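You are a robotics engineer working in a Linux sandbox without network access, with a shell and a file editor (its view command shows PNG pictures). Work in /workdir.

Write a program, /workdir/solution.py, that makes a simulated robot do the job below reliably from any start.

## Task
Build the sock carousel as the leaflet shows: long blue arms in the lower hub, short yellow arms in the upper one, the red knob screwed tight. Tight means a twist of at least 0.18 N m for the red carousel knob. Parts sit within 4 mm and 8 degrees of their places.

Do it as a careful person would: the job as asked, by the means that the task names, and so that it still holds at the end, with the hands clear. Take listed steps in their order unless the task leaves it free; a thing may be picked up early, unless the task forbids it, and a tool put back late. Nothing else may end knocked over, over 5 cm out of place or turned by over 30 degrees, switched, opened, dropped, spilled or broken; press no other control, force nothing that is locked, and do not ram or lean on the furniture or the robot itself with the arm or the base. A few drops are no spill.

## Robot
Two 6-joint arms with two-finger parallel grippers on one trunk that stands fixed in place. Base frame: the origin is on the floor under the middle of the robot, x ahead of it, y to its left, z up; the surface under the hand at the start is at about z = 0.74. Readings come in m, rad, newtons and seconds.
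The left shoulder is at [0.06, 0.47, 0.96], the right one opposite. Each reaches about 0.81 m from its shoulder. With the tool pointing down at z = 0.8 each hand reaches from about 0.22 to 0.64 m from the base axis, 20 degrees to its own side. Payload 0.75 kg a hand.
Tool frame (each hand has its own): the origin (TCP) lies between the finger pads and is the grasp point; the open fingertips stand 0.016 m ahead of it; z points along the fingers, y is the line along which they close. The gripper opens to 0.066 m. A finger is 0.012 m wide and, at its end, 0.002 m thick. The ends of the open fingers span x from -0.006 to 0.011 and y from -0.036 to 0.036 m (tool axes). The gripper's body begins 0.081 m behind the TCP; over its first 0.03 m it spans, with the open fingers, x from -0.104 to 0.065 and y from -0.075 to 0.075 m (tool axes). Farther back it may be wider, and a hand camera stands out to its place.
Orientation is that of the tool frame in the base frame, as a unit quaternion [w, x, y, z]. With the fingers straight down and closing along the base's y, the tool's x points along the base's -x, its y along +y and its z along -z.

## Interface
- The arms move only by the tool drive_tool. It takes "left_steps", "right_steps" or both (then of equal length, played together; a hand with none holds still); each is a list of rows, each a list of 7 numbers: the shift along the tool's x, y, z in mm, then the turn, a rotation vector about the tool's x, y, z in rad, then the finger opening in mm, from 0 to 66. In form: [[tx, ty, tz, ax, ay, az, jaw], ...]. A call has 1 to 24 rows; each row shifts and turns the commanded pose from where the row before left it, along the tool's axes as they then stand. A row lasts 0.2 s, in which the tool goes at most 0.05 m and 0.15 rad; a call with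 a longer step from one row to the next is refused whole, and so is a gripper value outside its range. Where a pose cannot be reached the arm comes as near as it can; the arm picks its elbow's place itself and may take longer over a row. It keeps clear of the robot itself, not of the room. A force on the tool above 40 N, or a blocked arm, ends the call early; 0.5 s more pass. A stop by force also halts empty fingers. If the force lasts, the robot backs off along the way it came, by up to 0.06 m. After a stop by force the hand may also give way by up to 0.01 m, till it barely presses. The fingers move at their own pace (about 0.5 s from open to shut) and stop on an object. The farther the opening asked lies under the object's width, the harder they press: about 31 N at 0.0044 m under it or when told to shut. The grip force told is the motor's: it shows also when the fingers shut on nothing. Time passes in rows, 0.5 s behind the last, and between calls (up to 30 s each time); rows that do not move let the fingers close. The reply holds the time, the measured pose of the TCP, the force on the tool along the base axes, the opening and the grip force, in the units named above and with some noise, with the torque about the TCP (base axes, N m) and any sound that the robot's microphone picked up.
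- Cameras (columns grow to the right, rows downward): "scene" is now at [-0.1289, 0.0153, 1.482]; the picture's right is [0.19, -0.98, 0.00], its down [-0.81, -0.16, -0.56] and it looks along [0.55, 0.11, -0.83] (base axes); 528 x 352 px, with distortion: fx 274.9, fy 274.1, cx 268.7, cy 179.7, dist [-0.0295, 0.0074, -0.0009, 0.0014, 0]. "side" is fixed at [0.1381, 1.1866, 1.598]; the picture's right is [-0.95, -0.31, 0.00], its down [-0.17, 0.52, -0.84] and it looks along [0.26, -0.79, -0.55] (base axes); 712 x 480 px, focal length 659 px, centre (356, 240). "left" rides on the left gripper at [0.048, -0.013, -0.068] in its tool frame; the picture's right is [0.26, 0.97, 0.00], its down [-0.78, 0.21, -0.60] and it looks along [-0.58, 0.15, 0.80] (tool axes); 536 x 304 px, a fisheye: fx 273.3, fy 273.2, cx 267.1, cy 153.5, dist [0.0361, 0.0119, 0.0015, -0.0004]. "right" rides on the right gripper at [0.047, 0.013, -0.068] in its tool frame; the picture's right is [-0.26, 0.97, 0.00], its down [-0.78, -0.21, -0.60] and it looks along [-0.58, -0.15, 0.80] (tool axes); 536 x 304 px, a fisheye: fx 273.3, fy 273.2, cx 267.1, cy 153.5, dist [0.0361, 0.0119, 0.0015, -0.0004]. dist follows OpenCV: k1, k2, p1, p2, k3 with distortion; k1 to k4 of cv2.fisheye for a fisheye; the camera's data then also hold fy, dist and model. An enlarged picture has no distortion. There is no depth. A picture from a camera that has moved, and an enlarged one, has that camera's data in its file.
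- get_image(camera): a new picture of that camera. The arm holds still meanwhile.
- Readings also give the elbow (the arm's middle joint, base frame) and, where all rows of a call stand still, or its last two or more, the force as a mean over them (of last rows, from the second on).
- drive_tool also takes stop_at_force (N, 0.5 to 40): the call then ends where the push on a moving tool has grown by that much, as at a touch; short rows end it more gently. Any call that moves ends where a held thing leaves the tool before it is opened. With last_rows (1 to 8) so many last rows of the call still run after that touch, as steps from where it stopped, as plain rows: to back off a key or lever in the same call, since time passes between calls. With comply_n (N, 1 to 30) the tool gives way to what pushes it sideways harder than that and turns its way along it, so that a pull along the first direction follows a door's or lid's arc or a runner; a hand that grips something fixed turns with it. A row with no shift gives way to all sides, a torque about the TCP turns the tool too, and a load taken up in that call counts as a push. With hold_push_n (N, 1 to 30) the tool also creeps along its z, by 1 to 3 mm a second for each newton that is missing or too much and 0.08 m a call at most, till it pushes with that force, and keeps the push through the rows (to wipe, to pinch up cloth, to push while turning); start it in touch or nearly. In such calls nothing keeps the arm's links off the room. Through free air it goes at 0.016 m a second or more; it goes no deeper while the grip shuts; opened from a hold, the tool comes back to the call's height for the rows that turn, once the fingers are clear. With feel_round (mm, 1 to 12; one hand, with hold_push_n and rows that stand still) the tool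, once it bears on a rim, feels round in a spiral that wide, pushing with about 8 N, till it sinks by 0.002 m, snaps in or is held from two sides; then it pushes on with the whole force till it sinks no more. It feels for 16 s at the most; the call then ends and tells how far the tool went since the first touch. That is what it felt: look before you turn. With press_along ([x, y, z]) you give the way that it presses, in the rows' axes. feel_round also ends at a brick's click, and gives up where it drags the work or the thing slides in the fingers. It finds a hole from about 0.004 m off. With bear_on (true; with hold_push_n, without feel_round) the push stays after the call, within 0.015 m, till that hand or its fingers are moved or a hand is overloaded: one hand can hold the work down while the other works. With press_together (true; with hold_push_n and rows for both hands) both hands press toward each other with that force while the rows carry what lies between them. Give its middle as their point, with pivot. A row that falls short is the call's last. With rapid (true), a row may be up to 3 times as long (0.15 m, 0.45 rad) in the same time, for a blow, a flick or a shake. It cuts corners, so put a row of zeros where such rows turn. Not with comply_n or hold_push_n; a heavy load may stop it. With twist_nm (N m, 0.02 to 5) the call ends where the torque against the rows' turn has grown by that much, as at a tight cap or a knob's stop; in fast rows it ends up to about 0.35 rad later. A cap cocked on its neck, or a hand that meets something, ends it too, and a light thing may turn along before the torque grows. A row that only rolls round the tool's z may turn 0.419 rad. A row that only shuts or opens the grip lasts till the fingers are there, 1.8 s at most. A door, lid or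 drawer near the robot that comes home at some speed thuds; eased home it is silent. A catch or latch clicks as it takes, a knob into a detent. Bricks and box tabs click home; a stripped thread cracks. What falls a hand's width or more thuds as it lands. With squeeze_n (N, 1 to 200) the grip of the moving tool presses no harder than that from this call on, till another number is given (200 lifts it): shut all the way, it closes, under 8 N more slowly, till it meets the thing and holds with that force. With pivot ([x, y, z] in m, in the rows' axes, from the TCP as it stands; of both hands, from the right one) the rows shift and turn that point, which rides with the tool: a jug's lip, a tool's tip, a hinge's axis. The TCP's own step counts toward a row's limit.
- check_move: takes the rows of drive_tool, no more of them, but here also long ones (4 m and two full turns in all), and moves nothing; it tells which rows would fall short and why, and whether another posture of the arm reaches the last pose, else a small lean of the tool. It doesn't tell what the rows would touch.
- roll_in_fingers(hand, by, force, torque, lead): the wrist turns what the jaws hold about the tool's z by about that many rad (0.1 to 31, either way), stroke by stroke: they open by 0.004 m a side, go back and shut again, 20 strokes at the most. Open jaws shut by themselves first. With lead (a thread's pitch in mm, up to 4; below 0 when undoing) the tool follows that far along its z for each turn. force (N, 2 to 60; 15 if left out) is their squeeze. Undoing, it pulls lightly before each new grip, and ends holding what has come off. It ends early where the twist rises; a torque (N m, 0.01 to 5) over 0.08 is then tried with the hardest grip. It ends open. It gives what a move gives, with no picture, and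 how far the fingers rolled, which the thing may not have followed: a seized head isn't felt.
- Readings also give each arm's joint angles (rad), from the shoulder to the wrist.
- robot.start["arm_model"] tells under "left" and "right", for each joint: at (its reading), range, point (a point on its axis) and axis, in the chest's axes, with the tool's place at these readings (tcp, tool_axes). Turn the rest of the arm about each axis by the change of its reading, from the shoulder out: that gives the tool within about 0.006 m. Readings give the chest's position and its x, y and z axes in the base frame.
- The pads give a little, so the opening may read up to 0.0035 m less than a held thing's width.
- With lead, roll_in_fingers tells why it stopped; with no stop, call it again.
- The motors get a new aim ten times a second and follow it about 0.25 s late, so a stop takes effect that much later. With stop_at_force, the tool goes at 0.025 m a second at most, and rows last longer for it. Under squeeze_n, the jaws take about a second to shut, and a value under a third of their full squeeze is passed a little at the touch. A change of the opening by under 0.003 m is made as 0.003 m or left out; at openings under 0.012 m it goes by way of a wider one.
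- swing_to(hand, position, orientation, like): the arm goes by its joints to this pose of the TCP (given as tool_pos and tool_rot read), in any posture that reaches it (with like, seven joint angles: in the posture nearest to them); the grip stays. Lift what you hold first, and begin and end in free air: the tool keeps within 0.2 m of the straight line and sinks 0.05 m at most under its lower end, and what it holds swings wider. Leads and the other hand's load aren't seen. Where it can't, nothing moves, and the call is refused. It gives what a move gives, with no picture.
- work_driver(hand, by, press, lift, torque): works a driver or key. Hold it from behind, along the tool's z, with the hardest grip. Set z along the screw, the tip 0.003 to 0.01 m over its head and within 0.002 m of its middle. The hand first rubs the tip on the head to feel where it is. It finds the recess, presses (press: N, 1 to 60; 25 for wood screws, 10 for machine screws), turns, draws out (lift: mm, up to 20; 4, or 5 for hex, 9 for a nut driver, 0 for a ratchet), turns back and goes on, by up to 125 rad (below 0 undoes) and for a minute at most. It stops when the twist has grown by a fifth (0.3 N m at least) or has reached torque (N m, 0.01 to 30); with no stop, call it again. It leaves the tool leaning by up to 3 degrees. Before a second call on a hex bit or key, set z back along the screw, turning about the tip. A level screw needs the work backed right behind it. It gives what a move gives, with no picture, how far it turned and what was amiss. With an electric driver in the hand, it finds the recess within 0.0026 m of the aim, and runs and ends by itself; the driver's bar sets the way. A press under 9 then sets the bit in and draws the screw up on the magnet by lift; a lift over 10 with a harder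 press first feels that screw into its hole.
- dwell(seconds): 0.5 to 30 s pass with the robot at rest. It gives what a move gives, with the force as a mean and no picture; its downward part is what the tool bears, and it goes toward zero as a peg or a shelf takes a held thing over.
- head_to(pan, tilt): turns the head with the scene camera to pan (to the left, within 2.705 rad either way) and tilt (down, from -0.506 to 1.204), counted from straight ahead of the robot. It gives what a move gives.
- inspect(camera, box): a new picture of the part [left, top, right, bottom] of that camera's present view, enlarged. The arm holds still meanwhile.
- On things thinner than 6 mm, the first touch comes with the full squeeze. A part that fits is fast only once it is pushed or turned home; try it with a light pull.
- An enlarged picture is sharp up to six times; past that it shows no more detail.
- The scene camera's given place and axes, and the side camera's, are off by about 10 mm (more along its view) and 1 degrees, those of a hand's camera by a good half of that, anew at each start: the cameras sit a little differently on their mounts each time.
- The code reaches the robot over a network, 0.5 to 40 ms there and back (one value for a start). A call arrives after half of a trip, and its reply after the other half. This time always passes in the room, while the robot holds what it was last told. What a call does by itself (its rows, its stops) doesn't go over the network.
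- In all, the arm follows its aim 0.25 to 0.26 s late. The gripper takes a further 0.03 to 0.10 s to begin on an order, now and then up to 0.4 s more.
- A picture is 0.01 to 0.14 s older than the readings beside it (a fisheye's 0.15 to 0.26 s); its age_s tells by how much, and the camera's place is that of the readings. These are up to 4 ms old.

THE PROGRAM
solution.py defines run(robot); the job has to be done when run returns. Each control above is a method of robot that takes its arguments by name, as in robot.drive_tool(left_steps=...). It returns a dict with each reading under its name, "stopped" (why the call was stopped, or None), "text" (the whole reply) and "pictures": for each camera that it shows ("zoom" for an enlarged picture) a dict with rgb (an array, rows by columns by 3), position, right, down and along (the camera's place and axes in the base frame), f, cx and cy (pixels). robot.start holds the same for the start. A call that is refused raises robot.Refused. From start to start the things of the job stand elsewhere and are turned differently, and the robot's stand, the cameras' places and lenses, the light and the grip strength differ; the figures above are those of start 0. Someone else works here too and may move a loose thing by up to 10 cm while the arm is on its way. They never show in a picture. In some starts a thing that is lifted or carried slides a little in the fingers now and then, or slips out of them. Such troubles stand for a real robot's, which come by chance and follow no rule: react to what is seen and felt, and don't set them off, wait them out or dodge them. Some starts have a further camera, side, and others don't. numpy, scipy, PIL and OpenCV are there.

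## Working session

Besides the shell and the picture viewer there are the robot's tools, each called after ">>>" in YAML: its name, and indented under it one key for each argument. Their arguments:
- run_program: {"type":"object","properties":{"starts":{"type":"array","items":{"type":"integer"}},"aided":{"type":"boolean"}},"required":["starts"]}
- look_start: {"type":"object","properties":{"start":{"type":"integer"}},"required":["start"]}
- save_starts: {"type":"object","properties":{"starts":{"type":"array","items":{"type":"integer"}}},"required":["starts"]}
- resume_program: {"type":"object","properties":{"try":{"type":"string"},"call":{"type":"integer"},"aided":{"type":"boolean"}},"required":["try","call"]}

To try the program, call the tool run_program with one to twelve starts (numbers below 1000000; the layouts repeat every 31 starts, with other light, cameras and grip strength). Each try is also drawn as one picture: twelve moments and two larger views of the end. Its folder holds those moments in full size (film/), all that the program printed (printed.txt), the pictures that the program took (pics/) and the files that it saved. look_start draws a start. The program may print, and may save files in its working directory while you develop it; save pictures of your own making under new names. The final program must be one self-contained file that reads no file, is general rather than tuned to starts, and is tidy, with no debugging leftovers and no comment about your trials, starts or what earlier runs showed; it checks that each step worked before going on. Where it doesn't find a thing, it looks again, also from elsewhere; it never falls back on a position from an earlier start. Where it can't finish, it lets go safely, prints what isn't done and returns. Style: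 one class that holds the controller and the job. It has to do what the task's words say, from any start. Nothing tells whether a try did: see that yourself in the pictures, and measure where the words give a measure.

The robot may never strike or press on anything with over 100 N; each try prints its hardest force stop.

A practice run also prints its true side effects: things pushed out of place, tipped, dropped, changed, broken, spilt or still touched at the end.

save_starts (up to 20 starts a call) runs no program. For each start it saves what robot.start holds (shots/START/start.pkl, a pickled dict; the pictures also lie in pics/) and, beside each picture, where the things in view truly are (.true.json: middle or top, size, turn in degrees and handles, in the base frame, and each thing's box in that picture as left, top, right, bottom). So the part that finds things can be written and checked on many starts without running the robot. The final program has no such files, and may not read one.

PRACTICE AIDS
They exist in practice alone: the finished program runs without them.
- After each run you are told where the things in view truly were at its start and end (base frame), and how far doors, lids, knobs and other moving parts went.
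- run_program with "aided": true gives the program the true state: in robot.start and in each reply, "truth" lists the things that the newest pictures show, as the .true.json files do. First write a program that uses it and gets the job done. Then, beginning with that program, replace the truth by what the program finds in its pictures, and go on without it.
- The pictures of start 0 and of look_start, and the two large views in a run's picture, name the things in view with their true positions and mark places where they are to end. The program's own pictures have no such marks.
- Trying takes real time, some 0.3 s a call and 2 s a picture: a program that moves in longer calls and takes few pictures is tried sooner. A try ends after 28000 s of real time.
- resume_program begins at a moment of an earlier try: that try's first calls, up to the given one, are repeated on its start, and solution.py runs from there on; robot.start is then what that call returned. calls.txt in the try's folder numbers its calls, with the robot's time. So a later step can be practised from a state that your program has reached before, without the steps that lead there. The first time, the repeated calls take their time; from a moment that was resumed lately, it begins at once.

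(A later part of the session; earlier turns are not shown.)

```bash
cd /workdir; cat src/00* 2>/dev/null; cat src/10_geometry.py src/20_shapes.py
```

```text
"""Builds the sock carousel.  Lengths are in mm, poses are 4 x 4 matrices in the base frame."""
import functools
import itertools
from types import SimpleNamespace

import cv2
import numpy as np
from numpy.linalg import inv, norm
from scipy.linalg import block_diag
from scipy.sparse.csgraph import dijkstra
from scipy.spatial import ConvexHull, cKDTree
from scipy.spatial.distance import cdist
from scipy.spatial.transform import Rotation

UP = np.array([0.0, 0.0, 1.0])
# A colour is a wedge: rows of weights for log(R/G), log(G/B) and the light thrown back by wood, and an offset.
COLOURS = {"blue": [(-1, -1, 0.7, -0.15), (0, -2, 1, 0.05)], "yellow": [(-2, 1, 0, -0.1), (0, 1.5, 0, -0.4)],
           "teal": [(-1, 0, 0.3, -0.15), (0, 2, 0, 0.4)], "red": [(1, -1, 0, -0.15), (1.5, 0, 0, -0.45)],
           "wood": [(1, 1, 0, -0.25)]}
EDGE_KINDS = ("rim", "dark", "edge")


class Record(SimpleNamespace):
    __eq__, __ne__, __hash__ = object.__eq__, object.__ne__, object.__hash__


# ---------------------------------------------------------------------------- poses

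def frame(place=(0, 0, 0), turn=(0, 0, 0)):
    """A pose from a place and a rotation vector or matrix."""
    pose = np.eye(4)
    pose[:3, 3] = place
    pose[:3, :3] = turn if np.ndim(turn) == 2 else cv2.Rodrigues(np.array(turn, float))[0]
    return pose


def at(x=0.0, y=0.0, z=0.0):
    pose = np.eye(4)
    pose[:3, 3] = x, y, z
    return pose


def about(axis, degrees):
    pose, c, s = np.eye(4), np.cos(np.radians(degrees)), np.sin(np.radians(degrees))
    i, j = (axis + 1) % 3, (axis + 2) % 3
    pose[i, i], pose[i, j], pose[j, i], pose[j, j] = c, -s, s, c
    return pose


def rx(degrees):
    return about(0, degrees)


def ry(degrees):
    return about(1, degrees)


def rz(degrees):
    return about(2, degrees)


def carry(pose, points):
    return np.asarray(points, float) @ pose[:3, :3].T + pose[:3, 3]


def unit(vector):
    return np.asarray(vector) / (norm(vector) + 1e-12)


def rotvec(pose):
    return Rotation.from_matrix(pose[:3, :3]).as_rotvec()


def gap(a, b):
    """Shift and rotation vector from pose a to pose b, in a's axes."""
    step = inv(a) @ b
    return np.r_[step[:3, 3], rotvec(step)]


def nudge(pose, step):
    return pose @ frame(step[:3], step[3:])


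def adjoint(relative):
    """Turns a small step of one frame into that of a frame which is fixed to it."""
    back = relative[:3, :3].T
    return np.block([[back, back @ np.cross(relative[:3, 3], np.eye(3))], [np.zeros((3, 3)), back]])


def between(a, b, share):
    return nudge(a, gap(a, b) * share)


def heading(vector):
    return np.degrees(np.arctan2(vector[1], vector[0]))


def wrap(degrees, period=360):
    return (degrees + period / 2) % period - period / 2


def angle(a, b):
    return np.degrees(np.arccos(np.clip(unit(a) @ unit(b), -1, 1)))


def swing_onto(a, b):
    """The least rotation that takes direction a to direction b."""
    return frame(turn=unit(np.cross(a, b)) * np.radians(angle(a, b)))


def placed(pose, place):
    return frame(place, pose[:3, :3])


# ---------------------------------------------------------------------------- kinematics

def links(hand, q):
    """Frames at the shoulder, the elbow, the wrist and the TCP for six joint angles in degrees."""
    shoulder = at(*hand.shoulder) @ rz(q[0]) @ ry(q[1])
    elbow = shoulder @ at(z=hand.upper) @ ry(q[2])
    wrist = elbow @ at(z=hand.fore) @ rz(q[3]) @ ry(q[4])
    return shoulder, elbow, wrist, wrist @ at(z=hand.tool) @ rz(q[5])


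def forward(hand, q):
    return links(hand, q)[3]


def jacobian(hand, q):
    """Motion of the tool, as gap() gives it, for a degree of each joint."""
    shoulder, elbow, wrist, tool = links(hand, q)
    axes = np.array([UP, shoulder[:3, 1], elbow[:3, 1], elbow[:3, 2], wrist[:3, 1], wrist[:3, 2]])
    pivots = np.array([shoulder, shoulder, elbow, wrist, wrist, wrist])[:, :3, 3]
    shifts = np.cross(axes, tool[:3, 3] - pivots)
    return np.radians(np.c_[shifts @ tool[:3, :3], axes @ tool[:3, :3]].T)


def joint_step(hand, q, step, damping=0.02):
    """The small joint motion that best makes a step of the tool; stays small near a singularity."""
    scale = np.array([1, 1, 1, 60, 60, 60])
    motion = jacobian(hand, q) * scale[:, None]
    return np.linalg.solve(motion.T @ motion + damping ** 2 * np.eye(6), motion.T @ (step * scale))


def postures(hand, pose):
    """The elbow-up joint angles that give a tool pose, whatever the joints' ranges."""
    wrist = pose[:3, 3] - hand.tool * pose[:3, 2] - hand.shoulder
    bend = (wrist @ wrist - hand.upper ** 2 - hand.fore ** 2) / (2 * hand.upper * hand.fore)
    if abs(bend) >= 1:
        return []
    bend = np.arccos(bend)
    lean = np.arctan2(norm(wrist[:2]), wrist[2]) - np.arctan2(
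        hand.fore * np.sin(bend), hand.upper + hand.fore * np.cos(bend))
    base = [heading(wrist), np.degrees(lean), np.degrees(bend)]
    rest = (rz(base[0]) @ ry(base[1] + base[2]))[:3, :3].T @ pose[:3, :3]
    found = []
    for roll in heading(rest[:, 2]), wrap(heading(rest[:, 2]) + 180):
        level = rz(-roll)[:3, :3] @ rest
        found.append(np.r_[base, roll, heading(level[[2, 0], 2]), heading(level[1, [1, 0]])])
    return found


def inverse(hand, pose, spare=4):
    """The posture within the joints' ranges that has the forearm least rolled, or None."""
    good = [q for q in postures(hand, pose)
            if (q > hand.low + spare).all() and (q < hand.high - spare).all() and abs(q[3]) < 115]
    return min(good, key=lambda q: abs(q[3]), default=None)


def hand_from(model, chest):
    """The arm's dimensions, and how its readings map to the joint angles used here."""
    moving = [0, 1, 3, 4, 5, 6]
    points = (np.array(model["point"]) + chest) * 1000
    tool = frame((np.array(model["tcp"]) + chest) * 1000,
                 Rotation.from_matrix(np.transpose(model["tool_axes"])).as_matrix())
    hand = Record(shoulder=points[1], upper=norm(points[3] - points[1]), moving=moving,
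                 fore=norm(points[5] - points[3]), tool=norm(tool[:3, 3] - points[5]))
    q = min(postures(hand, tool), key=lambda q: abs(q[3]))
    axes = tool[:3, :3] @ jacobian(hand, q)[3:]
    hand.sign = np.sign((axes.T * np.array(model["axis"])[moving]).sum(1))
    hand.zero = q - hand.sign * np.degrees(model["at"])[moving]
    ends = hand.zero[:, None] + hand.sign[:, None] * np.degrees(model["range"])[moving]
    hand.low, hand.high = ends.min(1), ends.max(1)
    hand.low[2] = 16
    return hand


def tool_reading(reply, name):
    return frame(np.array(reply[name + "_tool_pos"]) * 1000,
                 Rotation.from_quat(np.roll(reply[name + "_tool_rot"], -1)).as_matrix())


# ---------------------------------------------------------------------------- shapes

def ring(radius, z, sides=40):
    turns = np.arange(sides) * 2 * np.pi / sides
    return np.c_[radius * np.cos(turns), radius * np.sin(turns), np.full(sides, z)]


def lathe(*profile):
    return np.vstack([ring(radius, z) for radius, z in profile])


def block(xs, ys, zs):
    return np.array(list(itertools.product(xs, ys, zs)), float)


def solid(corners):
    """A convex body: its corners, its faces as half-spaces and a ball round it."""
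    hull = ConvexHull(corners)
    faces = hull.equations[np.unique(hull.equations.round(3), axis=0, return_index=True)[1]]
    middle = (corners.min(0) + corners.max(0)) / 2
    return Record(corners=corners, faces=faces, middle=middle, radius=norm(corners - middle, axis=1).max(),
                  low=corners.min(0), high=corners.max(0), triangles=corners[hull.simplices])


def skin(solids, pitch=4.0):
    """Points about a pitch apart on the surfaces of convex bodies."""
    points = []
    for triangle in np.vstack([piece.triangles for piece in solids]):
        n = int(norm(triangle - np.roll(triangle, 1, 0), axis=1).max() / pitch * 1.5) + 1
        i, j = np.nonzero(np.add.outer(np.arange(n + 1), np.arange(n + 1)) <= n)
        points.append(np.c_[i, j, n - i - j] @ triangle / n)
    points = np.vstack(points)
    points = points[np.argsort(-norm(points - points.mean(0), axis=1))]
    return points[np.unique((points / pitch).round(), axis=0, return_index=True)[1]]


def shape(kind, colour, pieces, marks=(), extras=(), rough=0.1, **more):
    """A thing's model: the convex pieces whose outline shows, marks on its top and bottom, and further pieces."""
    solids = [solid(corners) for corners in (*pieces, *extras)]
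    corners = np.vstack([piece.corners for piece in solids])
    middle = (corners.min(0) + corners.max(0)) / 2
    return Record(kind=kind, colour=colour, shown=len(pieces), solids=solids, marks=list(marks), corners=corners,
                  points=skin(solids), key=skin(solids[:len(pieces)], 12), middle=middle, radius=norm(corners - middle, axis=1).max(),
                  height=corners[:, 2].max(), rough=rough, **more)


def pierced(piece, eye, points, reach):
    """Which rays from the eye through the points meet a convex body within a share of their length."""
    start = piece.faces[:, :3] @ eye + piece.faces[:, 3]
    rate = (points - eye) @ piece.faces[:, :3].T
    cross = -start / np.where(np.abs(rate) < 1e-9, 1e-9, rate)
    enter, leave = np.where(rate < 0, cross, 0).max(1), np.where(rate >= 0, cross, np.inf).min(1)
    return enter < np.minimum(leave, reach)


def distance(piece, points, limit):
    """About how far the nearest point lies outside a convex body, up to a limit."""
    near = points[((points > piece.low - limit) & (points < piece.high + limit)).all(1)]
    if not len(near):
        return limit
    return min(limit, (near @ piece.faces[:, :3].T + piece.faces[:, 3]).max(1).min())
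```

```bash
cd /workdir; cat src/25_models.py src/30_vision.py
```

```text
def hub_shape(colour):
    slot = np.array([(12.65, -4.27, 24), (24.4, -4.27, 24), (24.4, 4.27, 24), (12.65, 4.27, 24)])
    marks = [(carry(rz(72 * i), slot), "dark") for i in range(5)] + [(ring(5.57, z), "dark") for z in (0, 24)]
    return shape("hub", colour, [lathe((28, 0), (29, 1), (29, 23), (28, 24))], marks)


def arm_shape(colour, end, pegs):
    """The origin is the middle of the tenon's root, x runs out along the bar."""
    bar = np.vstack([block((-5.25, end), (-3.2, 3.2), (0.5, 9)), block((-4.75, end - 0.5), (-3.7, 3.7), (0.5, 9)),
                     block((-4.75, end - 0.5), (-3.2, 3.2), (0, 9.5))])
    tenon = np.vstack([block((-5.45, 5.45), (-3.8, 3.8), (0, -17.6)), block((-3.8, 3.8), (-2.2, 2.2), (-20.3,))])
    return shape("arm", colour, [bar, tenon], extras=[block((x - 4.5, x + 4.5), (-3.3, 3.3), (-23, 0)) for x in pegs], end=end)


def board_shape(dowels):
    """A board with its rack of two notched rails, and its dowels."""
    rails = [block((x - 3, x + 3), (-100, 100), (8, 35)) for x in (21, 63)]
    notches = [block((x - 3, x + 3), (y + side - 2, y + side + 2), (35, 42))
               for x in (21, 63) for y in range(-80, 81, 40) for side in (-7, 7)]
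    dowels = [lathe((6, 8), (6, 24)) + (x, y, 0) for x, y in dowels]
    return shape("board", "wood", [block((-130, 130), (-125, 125), (0, 8))], extras=rails + notches + dowels,
                 half=np.array([130, 125]))


SHAPES = {
    "foot": shape("foot", None, [lathe((75, 0), (75, 11), (14, 20)), lathe((4.95, 20), (4.95, 224.4)),
                                 lathe((3.9, 224.4), (3.9, 235.6)), lathe((3.1, 235.6), (3.1, 238))]),
    "post": shape("post", None, [lathe((12, 0), (12, 75))],
                  [(ring(radius, z), kind) for radius, kind in ((12, "edge"), (6.5, "dark")) for z in (0, 75)]),
    "blue hub": hub_shape("blue"),
    "blue arm": arm_shape("blue", 121.7, (46, 80, 114)),
    "spool": shape("spool", None, [lathe((27, 10.7), (27, 13.5)), lathe((11.5, 13.5), (11.5, 56))],
                   [(ring(11.5, 56), "edge"), (ring(5.6, 56), "dark")], [lathe((11.5, 0), (11.5, 10.7))]),
    "yellow hub": hub_shape("yellow"),
    "yellow arm": arm_shape("yellow", 87.8, (46, 80)),
    "cover": shape("cover", "teal", [lathe((28, 10.7), (28, 18.8), (22.3, 23), (11, 26)), lathe((11.5, 0), (11.5, 10.7))],
                   [(ring(5.6, 26), "dark")]),
    "knob": shape("knob", "red", [lathe((9.4, 0), (9.4, 14)), lathe((14.2, 14), (14.2, 25.8), (9.7, 28))], rough=0.6),
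    "canopy": shape("canopy", None, [lathe((156, 96), (156, 129)), lathe((107, 176), (107, 209))]),
    "left board": board_shape([(-75, -16)]),
    "right board": board_shape([(-75, 89), (-75, -89)]),
}
HOLDS = {"foot": {60: 10, 90: 10, 150: 10, 215: 10}, "post": {60: 24, 45: 24}, "hub": {14: 58, 17: 58}, "spool": {42: 23, 34: 23},
         "cover": {15: 56}, "knob": {20: 29, 7: 19}}
SIDE_TILTS = {"post": 90, "hub": 90, "spool": 110, "cover": 30, "knob": 72}
SEATS = {"foot": 0, "post": 20, "blue hub": 95, "spool": 119, "yellow hub": 175, "cover": 199, "knob": 225}
PARTS = {"left": ["blue hub", "knob", "post"] + ["blue arm"] * 5,
         "right": ["yellow hub", "cover", "spool"] + ["yellow arm"] * 5}

FINGER = np.vstack([block((-4, 9), (0.5, 3), (16,)), block((-32, 32), (0.5, 26), (-60, -81))])
FINGERS = [solid(FINGER), solid(FINGER * (1, -1, 1))]
HAND_BODY = [solid(block((-35, 35), (-75, 75), (-81, -125))), solid(block((-35, 35), (-35, 35), (-125, -200))),
             solid(block((-104, -30), (-24, 24), (-81, -140))), solid(block((25, 65), (-28, 28), (-54, -90)))]
HAND_POINTS, FINGER_POINTS = skin(HAND_BODY, 10), skin(FINGERS[:1], 6)
LOW_CORNERS = np.vstack([block((-4, 9), (-10, 10), (16,)), *(piece.corners for piece in HAND_BODY)])
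FOREARM_POINTS = np.vstack([ring(45, z, 12) for z in range(0, 331, 15)])
FOREARM = solid(np.vstack([ring(35, 0, 8), ring(35, 330, 8)]))
LEAFLET_ROOM = block((410,), range(-290, 291, 10), range(0, 301, 10))
BODY_ROOM, WRIST_RADIUS = 4, 50
TABLE, STAND_FRONT, STAND_TOP, BOARD_TOP = 740.0, 215, 835.0, 8
SLOT_RADIUS, ROD_TOP, RAIL_TOP, TENON = 18.5, 238, 35, 20.3
KNOB_GRIP, STROKE, PITCH, TWIST, ATTEMPTS = 27, 330, 1.25, 0.3, 8
TABLE_VIEW = block((260, 780), (-520, 640), (TABLE, TABLE + 60))


def finger_poses(tool, jaw):
    return tool @ at(y=jaw / 2), tool @ at(y=-jaw / 2)


def hand_bodies(jaw, load=None):
    """The convex bodies of a hand and its load: their poses in the tool's frame, and the room each is given."""
    bodies = [(pose, piece, 0) for pose, piece in zip(finger_poses(np.eye(4), jaw), FINGERS)]
    bodies += [(np.eye(4), piece, BODY_ROOM) for piece in HAND_BODY]
    return bodies + [(load.grip, piece, 0) for piece in (load.shape.solids if load else ())]


def hand_points(jaw):
    finger = FINGER_POINTS + (0, jaw / 2, 0)
    return np.vstack([HAND_POINTS, finger, finger * (1, -1, 1)])


def room_round(bodies, points, limit):
    points = points[norm(points - (0, 0, -80), axis=1) < 220 + limit]
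    for pose, piece, pad in bodies:
        limit = min(limit, distance(piece, carry(inv(pose), points), limit + pad) - pad)
    return limit


def opening(hand):
    return max(hand.jaw, hand.width)


def friction_band(hand, q):
    """How far a command has to lie from each joint's angle to move it down, and to move it up."""
    _, elbow, wrist, tool = frames = links(hand, q)
    upper, fore, tip = np.diff([pose[:3, 3] for pose in frames], axis=0) @ rz(q[0])[:3, 0] / 1000
    twist, bend = np.cross(UP, tool[:3, 2]) @ np.c_[elbow[:3, 2], wrist[:3, 1]]
    down = [-0.13, -0.25 - 4.5 * upper - 4.7 * fore - 2.3 * tip, -0.14 - 2 * fore - 0.4 * tip, -0.16, -0.18, -0.1]
    up = [0.13, 0.16 - 1.9 * upper - fore - tip, 0.29 - 0.9 * fore - 0.6 * tip, 0.15, 0.29, 0.1]
    return np.array([down, up]) - (0, 0, 0, 0.5 * twist, 0.15 * bend, 0)


def strain(q):
    """How awkward a posture is for fine work."""
    return abs(q[3]) / 8 + max(abs(q[4]) - 60, 0) / 3 + max(25 - abs(q[4]), 0) + max(45 - q[2], 0) / 2


def worth_mending(hand, error):
    """An error of place without the part along a stretched arm, which only wide swings of its joints would mend."""
    along, spare = unit(links(hand, hand.q)[2][:3, 3] - hand.shoulder), np.clip((50 - hand.q[2]) / 5, 0, 3.5)
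    return error - along * np.clip(error @ along, -spare, spare)


def slot_pose(hub_pose, k):
    return hub_pose @ rz(72 * k) @ at(SLOT_RADIUS, 0, 24)


def arm_grasps(end):
    """Ways to hold an arm across its bar, or edgewise by a peg; a skewed one squares up as the jaws shut."""
    found = []

    def add(x, z, side, lean, turn, offsets, width, skews):
        square = at(x, 0, z) @ side @ ry(180 + lean) @ rz(turn)
        for offset, skew in itertools.product(offsets, skews):
            found.append(Record(tool=at(x, 0, z) @ rx(skew) @ at(-x, 0, -z) @ square @ at(*offset), width=width,
                                grip=inv(square @ at(*offset)), middle=np.array([x, 0, z]), across=square[:3, 1],
                                style=(x, z, lean, turn, side.tobytes(), offset[2]),
                                cost=abs(skew) + abs(offset[1]) / 2 + 5 * (z < 0)))

    for x, lean, turn in itertools.product((14, 22, 30, 38, 46, 54, 63, 72, 85, 100), range(-60, 61, 15), (0, 180)):
        add(x, 4.7, rx(0), lean, turn, [(-2, 0, -11), (-2, 0, -5)], 7.5, (0, -20, 20, -35, 35))
    for lean, turn, roll in itertools.product(range(-45, 46, 15), (0, 180), (90, -90, 180)):
        back = 16 - (2.5 - 6.5 * abs(np.sin(np.radians(lean)))) / np.cos(np.radians(lean))
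        offsets = [(-2.5, shift, -back) for shift in (0, -4, 4)]
        for x in 22, 29, 63, 97:
            add(x, 4.7, rx(roll), lean, turn, offsets, 7.5 if roll == 180 else 9.5, (0, -20, 20))
        for x, width in ((0, 10.9), (46, 9), (80, 9)) if roll != 180 else ():
            add(x, -11, rx(roll) @ rz(90), lean, turn, offsets[:1], width, (0,))
    return [grasp for grasp in found if grasp.middle[0] < end - 6]


def round_grasps(kind):
    """Ways to hold a round part across its axis; the steepest leans are for one that lies upside down."""
    found = []
    leans = (0, 15, 25, 32, 40, 50, 62, 70, 80, 90, 115, 140, 165, 180, -15, -30, -65)
    for (height, width), lean, back, bearing in itertools.product(HOLDS[kind].items(), leans, (6, 11), range(0, 360, 15)):
        tool = at(z=height) @ rz(bearing) @ ry(180 - lean) @ at(*((0, 0, -back - 2) if kind == "knob" else (-2, 0, -back)))
        found.append(Record(tool=tool, width=width, grip=inv(tool), middle=height * UP, across=None,
                            style=(height, lean, back), cost=back - 6))
    return found


@functools.cache
def grasps(name):
    """Ways to hold a thing: the tool's pose in the thing's frame, and the thing's middle and width between the pads."""
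    model = SHAPES[name]
    return arm_grasps(model.end) if model.kind == "arm" else round_grasps(model.kind)


def gripped(relative, grasp):
    """A thing's pose in the tool's frame once the jaws have centred it and squared it up."""
    across = unit(relative[1, :3] * (1, 1, 0)) if grasp.across is None else grasp.across
    square = swing_onto(relative[:3, :3] @ across, np.array([0, 1, 0])) @ placed(relative, 0)
    return at(*carry(relative, grasp.middle) * (1, 0, 1)) @ square @ at(*-grasp.middle)


# ---------------------------------------------------------------------------- pictures

def shot_from(picture, pose):
    rgb = picture["rgb"].astype(np.float32)
    logs = np.log(cv2.GaussianBlur(rgb, (0, 0), 0.8) + 6)
    return Record(rgb=rgb, logs=logs, f=picture["f"], centre=np.array([picture["cx"], picture["cy"]]) - 0.5,
                  size=np.array(rgb.shape[1::-1]), pose=pose, layers={}, screens=[], doubt=(0.6, 0.15))


def camera_pose(picture):
    axes = np.transpose([picture["right"], picture["down"], picture["along"]])
    return frame(np.array(picture["position"]) * 1000, Rotation.from_matrix(axes).as_matrix())


def layer(shot, name, blur=0):
    """How far each pixel has a colour (0 to 1), is "tinted", "light" or "white", or its log colour (None)."""
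    if (name, blur) not in shot.layers:
        if blur:
            image = cv2.GaussianBlur(layer(shot, name), (0, 0), blur)
        elif name is None:
            image = shot.logs
        elif name == "light":
            image = shot.logs.mean(2)
        elif name == "white":
            image = shot.logs.min(2)
        elif name == "tinted":
            image = np.clip((np.ptp(shot.logs, axis=2) - 0.35) / 0.2, 0, 1)
        else:
            warmth = cv2.blur(np.clip(shot.logs[..., 0] - shot.logs[..., 2], 0, 0.7), (int(0.15 * shot.f),) * 2)
            sides = [shot.logs @ np.float32((a, b - a, -b)) + c * warmth + offset for a, b, c, offset in COLOURS[name]]
            image = np.clip(np.min(sides, 0) / 0.5, 0, 1)
        shot.layers[name, blur] = image
    return shot.layers[name, blur]


def pixels(shot, points):
    local = carry(inv(shot.pose), points)
    return local[..., :2] / np.maximum(local[..., 2:], 1) * shot.f + shot.centre


def inside(shot, spots, margin=4):
    return ((spots > margin) & (spots < shot.size - 1 - margin)).all(-1)


def sample(image, spots):
    spots = spots.astype(np.float32)
    return cv2.remap(image, spots[..., 0], spots[..., 1], cv2.INTER_LINEAR, borderMode=cv2.BORDER_REPLICATE)


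def covered(eye, points, screens, colour=None):
    """Which points are hidden by screens, or stand before a screen of their own colour."""
    hidden = np.zeros(len(points), bool)
    rays = (points - eye) / norm(points - eye, axis=1)[:, None]
    middles = np.reshape([pose[:3, :3] @ piece.middle + pose[:3, 3] - eye for pose, piece, _ in screens], (-1, 3))
    close = (middles @ rays.T) ** 2 > ((middles ** 2).sum(1) - [piece.radius ** 2 for _, piece, _ in screens])[:, None]
    for k in np.flatnonzero(close.any(1)):
        (pose, piece, tint), near = screens[k], close[k] & ~hidden
        hidden[near] = pierced(piece, (eye - pose[:3, 3]) @ pose[:3, :3], (points[near] - pose[:3, 3]) @ pose[:3, :3],
                               np.inf if colour and tint == colour else 0.998)
    return hidden


def screens_of(things):
    return [(thing.pose, piece, thing.shape.colour if k < thing.shape.shown else None)
            for thing in things for k, piece in enumerate(thing.shape.solids)]


def outline(thing, shot, others=(), pitch=6):
    """Points in a thing's frame on its visible edges, their outward normals in the picture, and their kinds."""
    model, eye = thing.shape, shot.pose[:3, 3]
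    lines = [(piece.corners, "rim") for piece in model.solids[:model.shown]]
    local = carry(inv(thing.pose), eye)
    lines += [(corners, kind) for corners, kind in model.marks
              if (local[2] - corners[0, 2] if corners[0, 2] else -local[2]) > 0.12 * norm(local[:2])]
    found = []
    for k, (corners, kind) in enumerate(lines):
        spots = np.clip(pixels(shot, carry(thing.pose, corners)), -5000, 5000)
        first = cv2.convexHull(spots.astype(np.float32), returnPoints=False)[:, 0]
        second = np.roll(first, -1)
        sides = spots[second] - spots[first]
        lengths = norm(sides, axis=1) + 1e-9
        along = np.arange(pitch / 2, lengths.sum(), pitch)
        side = np.searchsorted(np.cumsum(lengths), along)
        share = 1 - (np.cumsum(lengths)[side] - along) / lengths[side]
        points = corners[first[side]] + share[:, None] * (corners[second[side]] - corners[first[side]])
        normals = (sides[:, ::-1] * (1, -1) / lengths[:, None])[side]
        found.append(np.c_[points, normals, np.full(len(side), EDGE_KINDS.index(kind)), np.full(len(side), k)])
    found = np.vstack(found)
    found = found[inside(shot, pixels(shot, carry(thing.pose, found[:, :3])))]
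    world = carry(thing.pose, found[:, :3])
    depth = (world - eye) @ shot.pose[:3, 2]
    beside = world + found[:, 3:5] @ shot.pose[:3, :2].T * (2.5 * depth / shot.f)[:, None]
    beside += (eye - world) * (0.7 / depth)[:, None]
    screens, rim = screens_of([thing, *others]) + shot.screens, found[:, 5] == 0
    hidden = np.zeros(len(found), bool)
    hidden[rim] = covered(eye, beside[rim], screens, model.colour)
    hidden[~rim] = covered(eye, beside[~rim], screens)
    found = found[~hidden]
    return Record(points=found[:, :3], normals=found[:, 3:5], kinds=found[:, 5], line=found[:, 6])


def contrast(shot, colour, kinds, step, blur=0):
    """How well the step from outside to inside fits each edge point's kind, from -1 to 1."""
    def of_kind(kind):
        if kind == "dark":
            return np.clip(-step(layer(shot, "light", blur)) / 0.6, -1, 1)
        if kind == "rim" and colour:
            return step(layer(shot, colour, blur))
        return np.minimum(norm(step(layer(shot, None, blur)), axis=-1) / 0.5, 1)

    return sum((kinds == k)[:, None] * of_kind(kind) for k, kind in enumerate(EDGE_KINDS) if k in kinds)


def find_edges(thing, shot, edge, reach):
    """The picture's edges within a reach of pixels across an outline, and their weights."""
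    spots = pixels(shot, carry(thing.pose, edge.points))
    shifts = np.arange(-reach - 3, reach + 3.1, 0.5)
    probes = spots[:, None] + shifts[:, None] * edge.normals[:, None]

    def step(image):
        row = sample(image, probes)
        return (row[:, :-8] + row[:, 1:-7] + row[:, 2:-6] - row[:, 6:-2] - row[:, 7:-1] - row[:, 8:]) / 3

    fitting = np.maximum(contrast(shot, thing.shape.colour, edge.kinds, step) - 0.03, 0)
    strength = np.sqrt(fitting * norm(step(shot.rgb), axis=-1) / 150)
    shifts, each = shifts[4:-4], np.arange(len(spots))
    best = np.argmax((strength * np.exp(-0.5 * (shifts / reach) ** 2))[:, 1:-1], 1) + 1
    before, peak, after = strength[each, best - 1], strength[each, best], strength[each, best + 1]
    shift = shifts[best] + np.clip(0.25 * (before - after) / np.minimum(before - 2 * peak + after, -1e-6), -0.5, 0.5)
    return spots + shift[:, None] * edge.normals, np.clip((peak - 0.03) / 0.15, 0, 1)


def edge_terms(thing, shot, edge, hits):
    """How far the outline lies from the found edges, and how it moves with the thing and with the camera."""
    relative = inv(shot.pose) @ thing.pose
    local = carry(relative, edge.points)
    miss = ((hits - local[:, :2] / local[:, 2:] * shot.f - shot.centre) * edge.normals).sum(1)
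    slope = np.c_[edge.normals, -(edge.normals * local[:, :2]).sum(1) / local[:, 2]] * shot.f / local[:, 2:]
    own = slope @ relative[:3, :3]
    return miss, np.c_[own, np.cross(edge.points, own)], -np.c_[slope, np.cross(local, slope)]


def spread(millimetres, degrees, relative=np.eye(4)):
    """The covariance of a pose, from its doubts along the axes of a frame in which it is the relative pose."""
    lever = adjoint(relative) * np.r_[np.broadcast_to(millimetres, 3), np.radians(np.broadcast_to(degrees, 3))]
    return lever @ lever.T


def fit(things, doubts, shots, reaches=(12, 8, 5, 3, 2, 2)):
    """Moves the things, and the cameras within their doubts, till the outlines lie on the pictures' edges.

    Sets the match of each thing and picture (the share of outline that was found); gives the poses' covariance.
    """
    bodies = [*things, *shots]
    priors = [body.pose for body in bodies]
    stiffness = inv(block_diag(*doubts, *(spread(*shot.doubt) for shot in shots)))
    for reach in reaches:
        pairs = []
        for (i, thing), (j, shot) in itertools.product(enumerate(things), enumerate(shots, len(things))):
            edge = outline(thing, shot, [other for other in things if other is not thing], 5 + reach / 2)
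            rough = thing.shape.rough * shot.f / norm((thing.pose - shot.pose)[:3, 3])
            if len(edge.points):
                pairs.append((i, j, edge, rough, *find_edges(thing, shot, edge, reach + int(rough))))
        for _ in range(3):
            normal, tally = stiffness.copy(), np.zeros((len(bodies), 2))
            pull = stiffness @ np.concatenate([gap(body.pose, prior) for body, prior in zip(bodies, priors)])
            for i, j, edge, rough, hits, weights in pairs:
                miss, *slopes = edge_terms(bodies[i], bodies[j], edge, hits)
                tally[[i, j]] += (weights * (np.abs(miss) < 1.1 + rough)).sum(), len(miss)
                scale = np.hypot(0.4 * reach, rough)
                weights = weights / (1 + (miss / scale) ** 2) ** 2 / (1.25 * scale) ** 2
                slopes, index = np.hstack(slopes), np.r_[6 * i:6 * i + 6, 6 * j:6 * j + 6]
                normal[np.ix_(index, index)] += slopes.T @ (slopes * weights[:, None])
                pull[index] += slopes.T @ (weights * miss)
            for body, step in zip(bodies, np.linalg.solve(normal, pull).reshape(-1, 6)):
                body.pose = nudge(body.pose, step)
    for body, (found, total) in zip(bodies, tally):
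        body.match, body.score = found / max(total, 20), 2 * found - total
    return inv(normal)[:6 * len(things), :6 * len(things)]


def slide(thing, shots, shifts, grain, others=()):
    """For each shift of a thing, how well its outline then fits the pictures, seen at a grain in mm."""
    total, count = np.zeros(len(shifts)), np.zeros(len(shifts))
    for shot in shots:
        size = np.clip(grain * shot.f / norm(carry(thing.pose, thing.shape.middle) - shot.pose[:3, 3]), 1, 16)
        edge = outline(thing, shot, others, max(5, 2 * size))
        if not len(edge.points):
            continue
        spots = pixels(shot, carry(thing.pose, edge.points)[:, None] + shifts)
        across = edge.normals[:, None] * max(size, 1.5)

        def step(image):
            return sample(image, spots - across) - sample(image, spots + across)

        seen = inside(shot, spots, 1)
        total += (contrast(shot, thing.shape.colour, edge.kinds, step, round(size / 2)) * seen).sum(0)
        count += (0.5 + 0.5 * seen).sum(0)
    return total / np.maximum(count, 10)


def turned(thing, turn):
    """The pose of a thing after a turn about the vertical through its middle."""
    middle = carry(thing.pose, thing.shape.middle)
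    return at(*middle) @ rz(turn) @ at(*-middle) @ thing.pose


def best_move(thing, shots, shifts, turns=(0,), others=()):
    """The pose, of all with one of the shifts and turns, in which a thing fits the pictures best."""
    poses = [turned(thing, turn) for turn in turns]
    scores = np.array([slide(Record(shape=thing.shape, pose=pose), shots, shifts, 2, others) for pose in poses])
    scores -= 0.002 * norm(shifts, axis=1) + 0.001 * np.minimum(np.abs(turns), 9)[:, None]
    turn, shift = np.unravel_index(scores.argmax(), scores.shape)
    return at(*shifts[shift]) @ poses[turn]


def across(shot, thing, span):
    """Shifts of a thing square to the line of sight."""
    return grid(span, 1.5) @ swing_onto(UP, carry(thing.pose, thing.shape.middle) - shot.pose[:3, 3])[:3, :3].T


def register(things, options, shots, span=12, tie=0.1):
    """Gives things that set of poses, and the cameras those shifts, with which they fit the pictures best.

    The things but the first may lie off their poses, at a cost for each mm.
    """
    results = []
    for poses in options:
        trial = [Record(shape=thing.shape, pose=pose) for thing, pose in zip(things, poses)]
        total, moves = -0.02 * norm(gap(things[0].pose, poses[0])[3:]), []
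        for shot in shots:
            shifts = across(shot, trial[0], span)
            first, *rest = [slide(one, [shot], shifts, 2, [other for other in trial if other is not one]) for one in trial]
            costs = tie * cdist(shifts, shifts)
            scores = first + sum((score - costs).max(1) for score in rest) - 0.003 * norm(shifts, axis=1)
            total, moves = total + scores.max(), moves + [shifts[scores.argmax()]]
        results.append((total, poses, moves))
    _, poses, moves = max(results, key=lambda result: result[0])
    for thing, pose in zip(things, poses):
        thing.pose = pose
    for shot, move in zip(shots, moves):
        shot.pose = at(*-move) @ shot.pose


def grid(span, pitch):
    steps = np.arange(-(span // pitch), span // pitch + 1) * pitch
    return block(steps, steps, (0,))


def boxes_over(spots, size, most, aspect):
    """Boxes within a picture of a size, at most about so many pixels high, that together hold the spots."""
    low, high = np.clip(spots.min(0), 0, size), np.clip(spots.max(0), 0, size)
    counts = np.maximum(np.ceil((high - low) / (aspect, 1) / most), 1).astype(int)
    half = np.clip((((high - low) / counts + 10) / (aspect, 1)).max(), 60, size[1]) / 2 * np.array([aspect, 1])
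    middles = [np.clip(low + (high - low) * (np.array(k) + 0.5) / counts, half, size - half) for k in np.ndindex(*counts)]
    return [[int(value) for value in (*(middle - half), *(middle + half))] for middle in middles]
```

```bash
cd /workdir; cat src/40_motion.py src/50_looking.py
```

```text
class CarouselBuilder:
    """Finds the parts, calibrates both arms on them, and builds the carousel."""

    def __init__(self, robot):
        self.robot, self.troubles = robot, (RuntimeError, robot.Refused)
        self.hands = self.left, self.right = [self.new_hand(name) for name in ("left", "right")]
        self.things, self.boards, self.sightings, self.lost = [], [], [], []
        self.front, self.eye, self.foot, self.site = np.array([300.0, 0, TABLE]), None, None, None
        self.sides, self.settled = np.array([-580.0, 580]), False
        self.random, self.daring, self.sag = np.random.default_rng(0), 0, 0
        self.note(robot.start)

    def new_hand(self, name):
        start = self.robot.start
        hand = hand_from(start["arm_model"][name], np.array(start["chest position"]))
        hand.name, hand.side = name, np.sign(hand.shoulder[1])
        hand.mount = hand.nominal = inv(tool_reading(start, name)) @ camera_pose(start["pictures"][name])
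        hand.offset, hand.band, hand.slack = np.zeros(6), np.zeros((2, 6)), np.zeros(6)
        hand.aim = hand.held = hand.grip = hand.grasp = hand.exit = None
        hand.jaw, hand.span = 66.0, 0
        return hand

    # ------------------------------------------------------------------------ moving

    def note(self, reply):
        """Takes over the readings of a reply."""
        self.reply, self.rested = reply, False
        for hand in self.hands:
            joints = hand.zero + hand.sign * np.degrees(reply[hand.name + "_joint angles"])[hand.moving]
            hand.read = joints + joint_step(hand, joints, gap(forward(hand, joints), tool_reading(reply, hand.name)), 2)
            hand.width = reply[hand.name + "_width"] * 1000
            self.update(hand)

    def check(self, reply):
        """Takes over the reply to a move, and raises if the move was cut short or a part slipped out."""
        self.note(reply)
        for hand in self.hands:
            if hand.held and hand.width < hand.span - 4:
                thing, hand.held = hand.held, None
                self.miss(thing, "slipped out of the fingers")
        if reply["stopped"] or " short" in reply["text"]:
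            raise RuntimeError(reply["stopped"] or "a move fell short")

    def miss(self, thing, why):
        self.things.remove(thing)
        self.lost.append(thing)
        raise RuntimeError("the %s %s" % (thing.name, why))

    def update(self, hand):
        hand.q = hand.read + hand.offset
        hand.pose = forward(hand, hand.q)
        if hand.held:
            hand.held.pose = hand.pose @ hand.grip

    def rest(self):
        if not self.rested:
            self.check(self.robot.dwell(seconds=0.5))
            self.rested = True

    def lead(self, hand, q, way):
        """The command that brings the joints to q against sag and friction when they move the given ways."""
        low, high = friction_band(hand, q) + hand.band
        return q - hand.offset + (low + high) / 2 + way * (high - low) / 2

    def learn(self, hand, moved):
        """Learns the friction from where the joints that moved freely came to rest."""
        for joint in np.flatnonzero(np.abs(moved) > 0.05):
            way = np.sign(moved[joint])
            miss = np.clip((hand.aim - self.lead(hand, hand.q, way))[joint], -0.4, 0.4)
            hand.band[:, joint] += miss * np.array([0.3, 0.15])[::-int(way)]

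    def swing(self, hand, q):
        """One move along a straight line in joint space."""
        way = np.clip((q - hand.q) / 0.3, -1, 1)
        aim = np.clip(self.lead(hand, q, way), hand.low, hand.high)
        pose, like = forward(hand, aim), np.zeros(7)
        like[hand.moving] = np.radians((aim - hand.zero) * hand.sign)
        self.check(self.robot.swing_to(
            hand=hand.name, position=(pose[:3, 3] / 1000).tolist(), like=like.tolist(),
            orientation=np.roll(Rotation.from_matrix(pose[:3, :3]).as_quat(), 1).tolist()))
        hand.aim, hand.slack = aim, way * self.play(hand)

    def drive(self, hand, aims):
        """Plays commanded joint angles as rows."""
        rows, pose = [], forward(hand, hand.aim)
        for aim in aims:
            first, goal = pose, forward(hand, aim)
            step = gap(first, goal)
            count = int(max(norm(step[:3]) / 45, norm(step[3:]) / 0.14)) + 1
            for k in range(1, count + 1):
                following = between(first, goal, k / count)
                rows.append([*gap(pose, following).tolist(), float(hand.jaw)])
                pose = following
        for k in range(0, len(rows), 24):
            self.check(self.robot.drive_tool(**{hand.name + "_steps": rows[k:k + 24]}))
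        hand.aim = aims[-1]

    def follow(self, hand, path, free=True):
        """Moves through joint angles, a row for each."""
        before = hand.q
        ways = np.clip(np.diff([before, *path], axis=0) * len(path) / 0.2, -1, 1)
        self.drive(hand, [self.lead(hand, q, way) for q, way in zip([before, *path], [ways[0], *ways])])
        hand.slack = ways[-1] * self.play(hand)
        if free:
            self.learn(hand, (hand.q - before) * (ways[-1] == np.sign(hand.q - before)))

    def play(self, hand):
        """Half the width of the band in which each joint sticks."""
        low, high = friction_band(hand, hand.q) + hand.band
        return np.maximum(high - low, 0.1) / 2

    def shift(self, hand, vector, pitch=4.0):
        """Shifts the command without turning it, which the arm follows more finely than a turn."""
        command, before = forward(hand, hand.aim), hand.q
        options = postures(hand, at(*vector) @ command)
        if not options:
            raise RuntimeError("a shift is out of reach")
        count = min(int(norm(vector) / pitch) + 1, 24)
        row = [*(command[:3, :3].T @ vector / count).tolist(), 0, 0, 0, float(hand.jaw)]
        self.check(self.robot.drive_tool(**{hand.name + "_steps": [row] * count}))
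        aim = min(options, key=lambda option: np.abs(option - hand.aim).max())
        moved, play = hand.q - before, self.play(hand)
        hand.slack = np.clip(hand.slack + aim - hand.aim - moved, -play, play)
        along = (np.abs(moved) > 0.08) & (moved * (aim - hand.aim) > 0)
        hand.slack[along], hand.aim = (np.sign(moved) * play)[along], aim

    def creep(self, hand, point, target, pitch=4.0):
        """Shifts the command so that a point of the tool's frame gets to a target, taking up the joints' play."""
        motion, play = jacobian(hand, hand.q), self.play(hand)
        effect = hand.pose[:3, :3] @ (adjoint(at(*point)) @ motion)[:3]
        rates = np.transpose([joint_step(hand, hand.q, np.r_[axis, 0, 0, 0]) for axis in hand.pose[:3, :3]])
        vector = error = target - carry(hand.pose, point)
        for _ in range(80):
            taken = hand.slack + rates @ vector
            vector = vector + 0.4 * (error - effect @ (taken - np.clip(taken, -play, play)))
        self.shift(hand, vector, pitch)
        return target - carry(hand.pose, point)

    def line(self, hand, q, goal, pitch):
        """Joint angles along the straight line from a posture to a tool pose, or None."""
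        first, path = forward(hand, q), []
        step = gap(first, goal)
        count = int(max(norm(step[:3]), norm(step[3:]) * 150) / pitch) + 1
        for k in range(1, count + 1):
            options = postures(hand, between(first, goal, k / count))
            q, last = min(options, key=lambda option: np.abs(option - q).max(), default=q + 360), q
            if np.abs(q - last).max() > 4 + pitch or (q < hand.low + 1).any() or (q > hand.high - 1).any():
                return None
            path.append(q)
        return path

    def glide(self, hand, goal, pitch=12, free=True):
        """Moves the tool straight to a pose, a pitch in mm for each row."""
        path = self.line(hand, hand.q, goal, pitch)
        if path is None:
            raise RuntimeError("a straight move is out of reach")
        self.follow(hand, path, free)

    def set_jaw(self, hand, opening, squeeze=200):
        hand.jaw = opening
        self.note(self.robot.drive_tool(**{hand.name + "_steps": [[0, 0, 0, 0, 0, 0, float(opening)]] * 2},
                                        squeeze_n=squeeze))

    def open(self, hand):
        if min(hand.jaw, hand.width + 2) < 66:
            self.set_jaw(hand, 66)

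    # ------------------------------------------------------------------------ keeping clear

    def obstacles(self, hand, but=(), other=None):
        """Points on all that a hand could meet, with the other hand in a posture or where it is."""
        clouds = [carry(thing.pose, thing.shape.points) for thing in self.things + self.boards
                  if thing is not hand.held and thing not in but]
        return np.vstack([*clouds, LEAFLET_ROOM + self.front, self.arm_points(self.other(hand), other)])

    def arm_points(self, hand, q=None):
        _, elbow, _, tool = links(hand, hand.q if q is None else q)
        return np.vstack([carry(tool, hand_points(opening(hand))), carry(elbow, FOREARM_POINTS)])

    def other(self, hand):
        return self.right if hand is self.left else self.left

    def floor(self, points):
        """The height of the table, a board or the robot's stand under points, less the sag of the thing to be taken."""
        level = np.where(points[:, 0] < STAND_FRONT, STAND_TOP, TABLE)
        for board in self.boards:
            over = (np.abs(carry(inv(board.pose), points)[:, :2]) < board.shape.half).all(1)
            level[over] = TABLE + BOARD_TOP
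        return level + self.sag

    def clearance(self, hand, q, cloud, jaw, load=None, limit=60.0):
        """The least room that the arm, its hand and what it carries have in a posture."""
        _, elbow, wrist, tool = links(hand, q)
        bodies = hand_bodies(jaw, load)
        room = room_round(bodies, carry(inv(tool), cloud), limit)
        corners = np.vstack([carry(tool @ pose, piece.corners) - pad * UP for pose, piece, pad in bodies]
                            + [wrist[:3, 3] - WRIST_RADIUS * UP])
        along = carry(inv(elbow), cloud)
        along[:, 2] -= np.clip(along[:, 2], 0, hand.fore)
        return min(room, (corners[:, 2] - self.floor(corners)).min(), norm(along, axis=1).min() - WRIST_RADIUS)

    def room(self, hand, q, cloud):
        """The clearance of a hand as it is, with what it holds."""
        return self.clearance(hand, q, cloud, opening(hand), hand.held and Record(shape=hand.held.shape, grip=hand.grip))

    def passable(self, hand, a, b, cloud, margin):
        """Whether the line in joint space keeps a margin, which may be less near its ends."""
        poses = [forward(hand, a + (b - a) * share) for share in np.linspace(0, 1, 5)]
        length = sum(norm(gap(p, q) * (1, 1, 1, 130, 130, 130)) for p, q in zip(poses, poses[1:])) + 1
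        first, last, done = self.room(hand, a, cloud), self.room(hand, b, cloud), 8
        while done < length:
            spare = self.room(hand, a + (b - a) * done / length, cloud) - min(
                margin, first - 3 + 0.15 * done, last - 3 + 0.15 * (length - done))
            if spare < 0:
                return False
            done += 10 + spare
        return last > 0

    def shifted(self, hand, q, shifts):
        """The postures next to one in which the tool is shifted, as far as there are any."""
        found = []
        for shift in shifts:
            options = postures(hand, at(*shift) @ forward(hand, q))
            options = [option for option in options if (option > hand.low + 3).all() and (option < hand.high - 3).all()]
            found += sorted(options, key=lambda option: np.abs(option - q).max())[:1]
        return found

    def ways_out(self, hand, q, cloud):
        """Postures above and behind one, and beside it where there is most room."""
        pose = forward(hand, q)
        home = unit((hand.shoulder - pose[:3, 3]) * (1, 1, 0))
        shifts = [rise * UP + back * home for rise, back in ((60, 0), (130, 30), (60, 90), (220, 90))]
        found = self.shifted(hand, q, [*shifts, 10 * UP - 70 * pose[:3, 2]])
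        if self.room(hand, q, cloud) < 25:
            aside = max(self.shifted(hand, q, ring(40, 15, 12)), default=q, key=lambda via: self.room(hand, (q + via) / 2, cloud))
            found += [aside, *self.shifted(hand, aside, shifts[1:])]
        return found

    def route(self, hand, goal, margin=25, scatter=0):
        """Postures through which the hand gets to a goal in free air, or None."""
        cloud = self.obstacles(hand)
        if self.passable(hand, hand.q, goal, cloud, margin):
            return [goal]
        park = self.park_posture(hand)
        vias = [via for q in (hand.q, goal, (hand.q + goal) / 2) for via in self.ways_out(hand, q, cloud)]
        vias += [via for q in (hand.q, goal) for via in self.shifted(hand, q, self.random.normal(15 * UP, 45, (scatter, 3)))]
        vias += [park, np.r_[park[:5], hand.q[5]], np.r_[park[:5], goal[5]]]
        nodes = [hand.q, goal, *(via for via in vias if self.room(hand, via, cloud) > margin)]
        pace = np.array([1, 1, 1, 0.5, 0.5, 0.3])
        costs = np.array([[np.abs((a - b) * pace).max() + 15 for b in nodes] for a in nodes])
        costs[0, 1], checked = np.inf, set()
        while True:
            lengths, previous = dijkstra(costs, indices=0, return_predecessors=True)
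            if np.isinf(lengths[1]):
                return None
            way = [1]
            while way[0]:
                way.insert(0, previous[way[0]])
            for i, j in zip(way, way[1:]):
                if (i, j) not in checked and not self.passable(hand, nodes[i], nodes[j], cloud, margin):
                    costs[i, j] = np.inf
                    break
                checked.add((i, j))
            else:
                return [nodes[i] for i in way[1:]]

    def travel(self, hand, goal, polite=True):
        """Goes to a posture through free air; the other hand makes way if it has to and is empty."""
        other = self.other(hand)
        polite = polite and not other.held and np.abs(other.q - self.park_posture(other)).max() > 5
        crowded = polite and self.room(hand, goal, self.arm_points(other)) < 24
        way = None if crowded else self.route(hand, goal)
        if way is None and polite:
            self.park(other)
        way = way or self.route(hand, goal) or self.route(hand, goal, 10) or self.route(hand, goal, 10, 20)
        if way is None:
            raise RuntimeError("no free way for the %s hand" % hand.name)
        for goal in way:
            self.leg(hand, goal)

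    def leg(self, hand, goal):
        """Follows a line in joint space, in halves where the robot would not take it in one swing."""
        places = np.array([forward(hand, q)[:3, 3] for q in np.linspace(hand.q, goal, 9)])
        bulge = norm(places - np.linspace(places[0], places[-1], 9), axis=1).max()
        if bulge < 130 and places[:, 2].min() > min(places[0, 2], places[-1, 2]) - 30:
            try:
                return self.swing(hand, goal)
            except self.robot.Refused:
                if np.abs(goal - hand.q).max() < 15:
                    raise
        self.leg(hand, (hand.q + goal) / 2)
        self.leg(hand, goal)

    def park_posture(self, hand):
        return inverse(hand, at(300, hand.shoulder[1] + 60 * hand.side, 1030) @ rz(15 * hand.side) @ ry(170))

    def park(self, hand):
        if np.abs(hand.q - self.park_posture(hand)).max() > 3:
            self.travel(hand, self.park_posture(hand), False)

    # ------------------------------------------------------------------------ looking

    def screens(self, *hands):
        """The robot's hands and forearms, which hide things from the cameras."""
        found = []
        for hand in hands or self.hands:
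            found += [(pose, piece, None) for pose, piece in zip(finger_poses(hand.pose, hand.width), FINGERS)]
            found += [(hand.pose, piece, None) for piece in HAND_BODY[:3]]
            found.append((links(hand, hand.q)[1], FOREARM, None))
        return found

    def enlarged(self, camera, spots, most):
        lens = self.robot.start["pictures"][camera]
        boxes = boxes_over(spots * lens["f"] + (lens["cx"], lens["cy"]), np.array(lens["rgb"].shape[1::-1]), most,
                           1.5 if camera == "scene" else 1)
        self.rest()
        return stitched([self.robot.inspect(camera=camera, box=box)["pictures"]["zoom"] for box in boxes])

    def snap(self, hand, points, margin=12, most=300):
        """An enlarged picture from a hand's camera that holds the points."""
        self.rest()
        pose = hand.pose @ hand.mount
        local = (carry(inv(pose), points)[:, None] + ring(margin, 0, 8)).reshape(-1, 3)
        aside = norm(local[:, :2], axis=1, keepdims=True)
        spots = local[:, :2] / aside * np.minimum(np.arctan2(aside, local[:, 2:]), 0.9)
        shot = shot_from(self.enlarged(hand.name, spots, most), pose)
        shot.hand, shot.read, shot.screens, shot.points = hand, hand.read, self.screens(), points
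        return shot

    def overview(self, points, margin=15):
        """An enlarged picture from the scene camera that holds the points."""
        local = (carry(inv(self.eye), points)[:, None] + ring(margin, 0, 8)).reshape(-1, 3)
        shot = shot_from(self.enlarged("scene", local[:, :2] / local[:, 2:], 85), self.eye)
        shot.screens, shot.doubt = self.screens(), (1.0, 0.05)
        return shot

    def viewpoint(self, hand, points, span, bearing, rise, roll=None, extra=np.zeros((0, 3)), screens=(), unlike=()):
        """A free posture from which the hand's camera sees points from about a bearing and an elevation."""
        cloud, target = np.vstack([self.obstacles(hand), extra]), (points.min(0) + points.max(0)) / 2
        sight, options = unit(hand.mount[:3, :3] @ (0, -0.17, 1)), []
        held = swing_onto(sight, UP) @ at(*-hand.mount[:3, 3])
        for turn, tilt, far in itertools.product(range(-80, 81, 20), (0, -12, 12, -25), (1, 1.3)):
            view = at(*target) @ rz(bearing + turn) @ ry(-90 - min(rise + tilt, 90)) @ at(z=-span * far)
            cost = abs(turn) * np.cos(np.radians(rise)) + abs(tilt) + 40 * (far - 1)
            cost += sum(4 * max(55 - angle(view[:3, 2], target - shot.pose[:3, 3]), 0) for shot in unlike)
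            for spin in range(-180, 180, 24):
                q = inverse(hand, view @ rz(spin) @ held, 8)
                if q is not None:
                    effort = np.abs(q - hand.q).max() / 6 if roll is None else abs(q[5] - roll)
                    options.append((cost + effort + abs(q[3]) / 6, q))
        best, least = None, np.inf
        for cost, q in sorted(options, key=lambda option: option[0]):
            if cost > least:
                break
            cost += 150 * self.hidden(hand, q, points, screens)
            if cost < least and self.room(hand, q, cloud) > 25:
                best, least = q, cost
        return best

    def hidden(self, hand, q, points, screens=()):
        """The share of points that a hand's camera would not see from a posture."""
        tool = forward(hand, q)
        camera = tool @ hand.mount
        fingers = [(pose, piece, None) for pose, piece in zip(finger_poses(tool, hand.jaw - 4), FINGERS)]
        local = carry(inv(camera), points)
        return (covered(camera[:3, 3], points, [*fingers, *screens]) | (np.abs(local[:, 1]) > 0.55 * local[:, 2])).mean()

    def look(self, hand, points, span, bearing, rise, margin=12, most=300, **options):
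        """Takes a hand's camera to see points; gives its picture, or None where it cannot get to."""
        q = self.viewpoint(hand, points, span, bearing, rise, **options)
        if q is None:
            return None
        self.travel(hand, q)
        return self.snap(hand, points, margin, most)

    def locate(self, thing, shot, span, turns=(0,), doubt=(8, 6)):
        """Searches a thing within a span of where it is expected, and fits it to a picture."""
        thing.pose = best_move(thing, [shot], grid(span, 2.5), turns)
        fit([thing], [spread(*doubt, placed(thing.pose, 0))], [Record(**vars(shot))], (20, 14, 10, 6, 4, 3, 2))
        return thing.match
```

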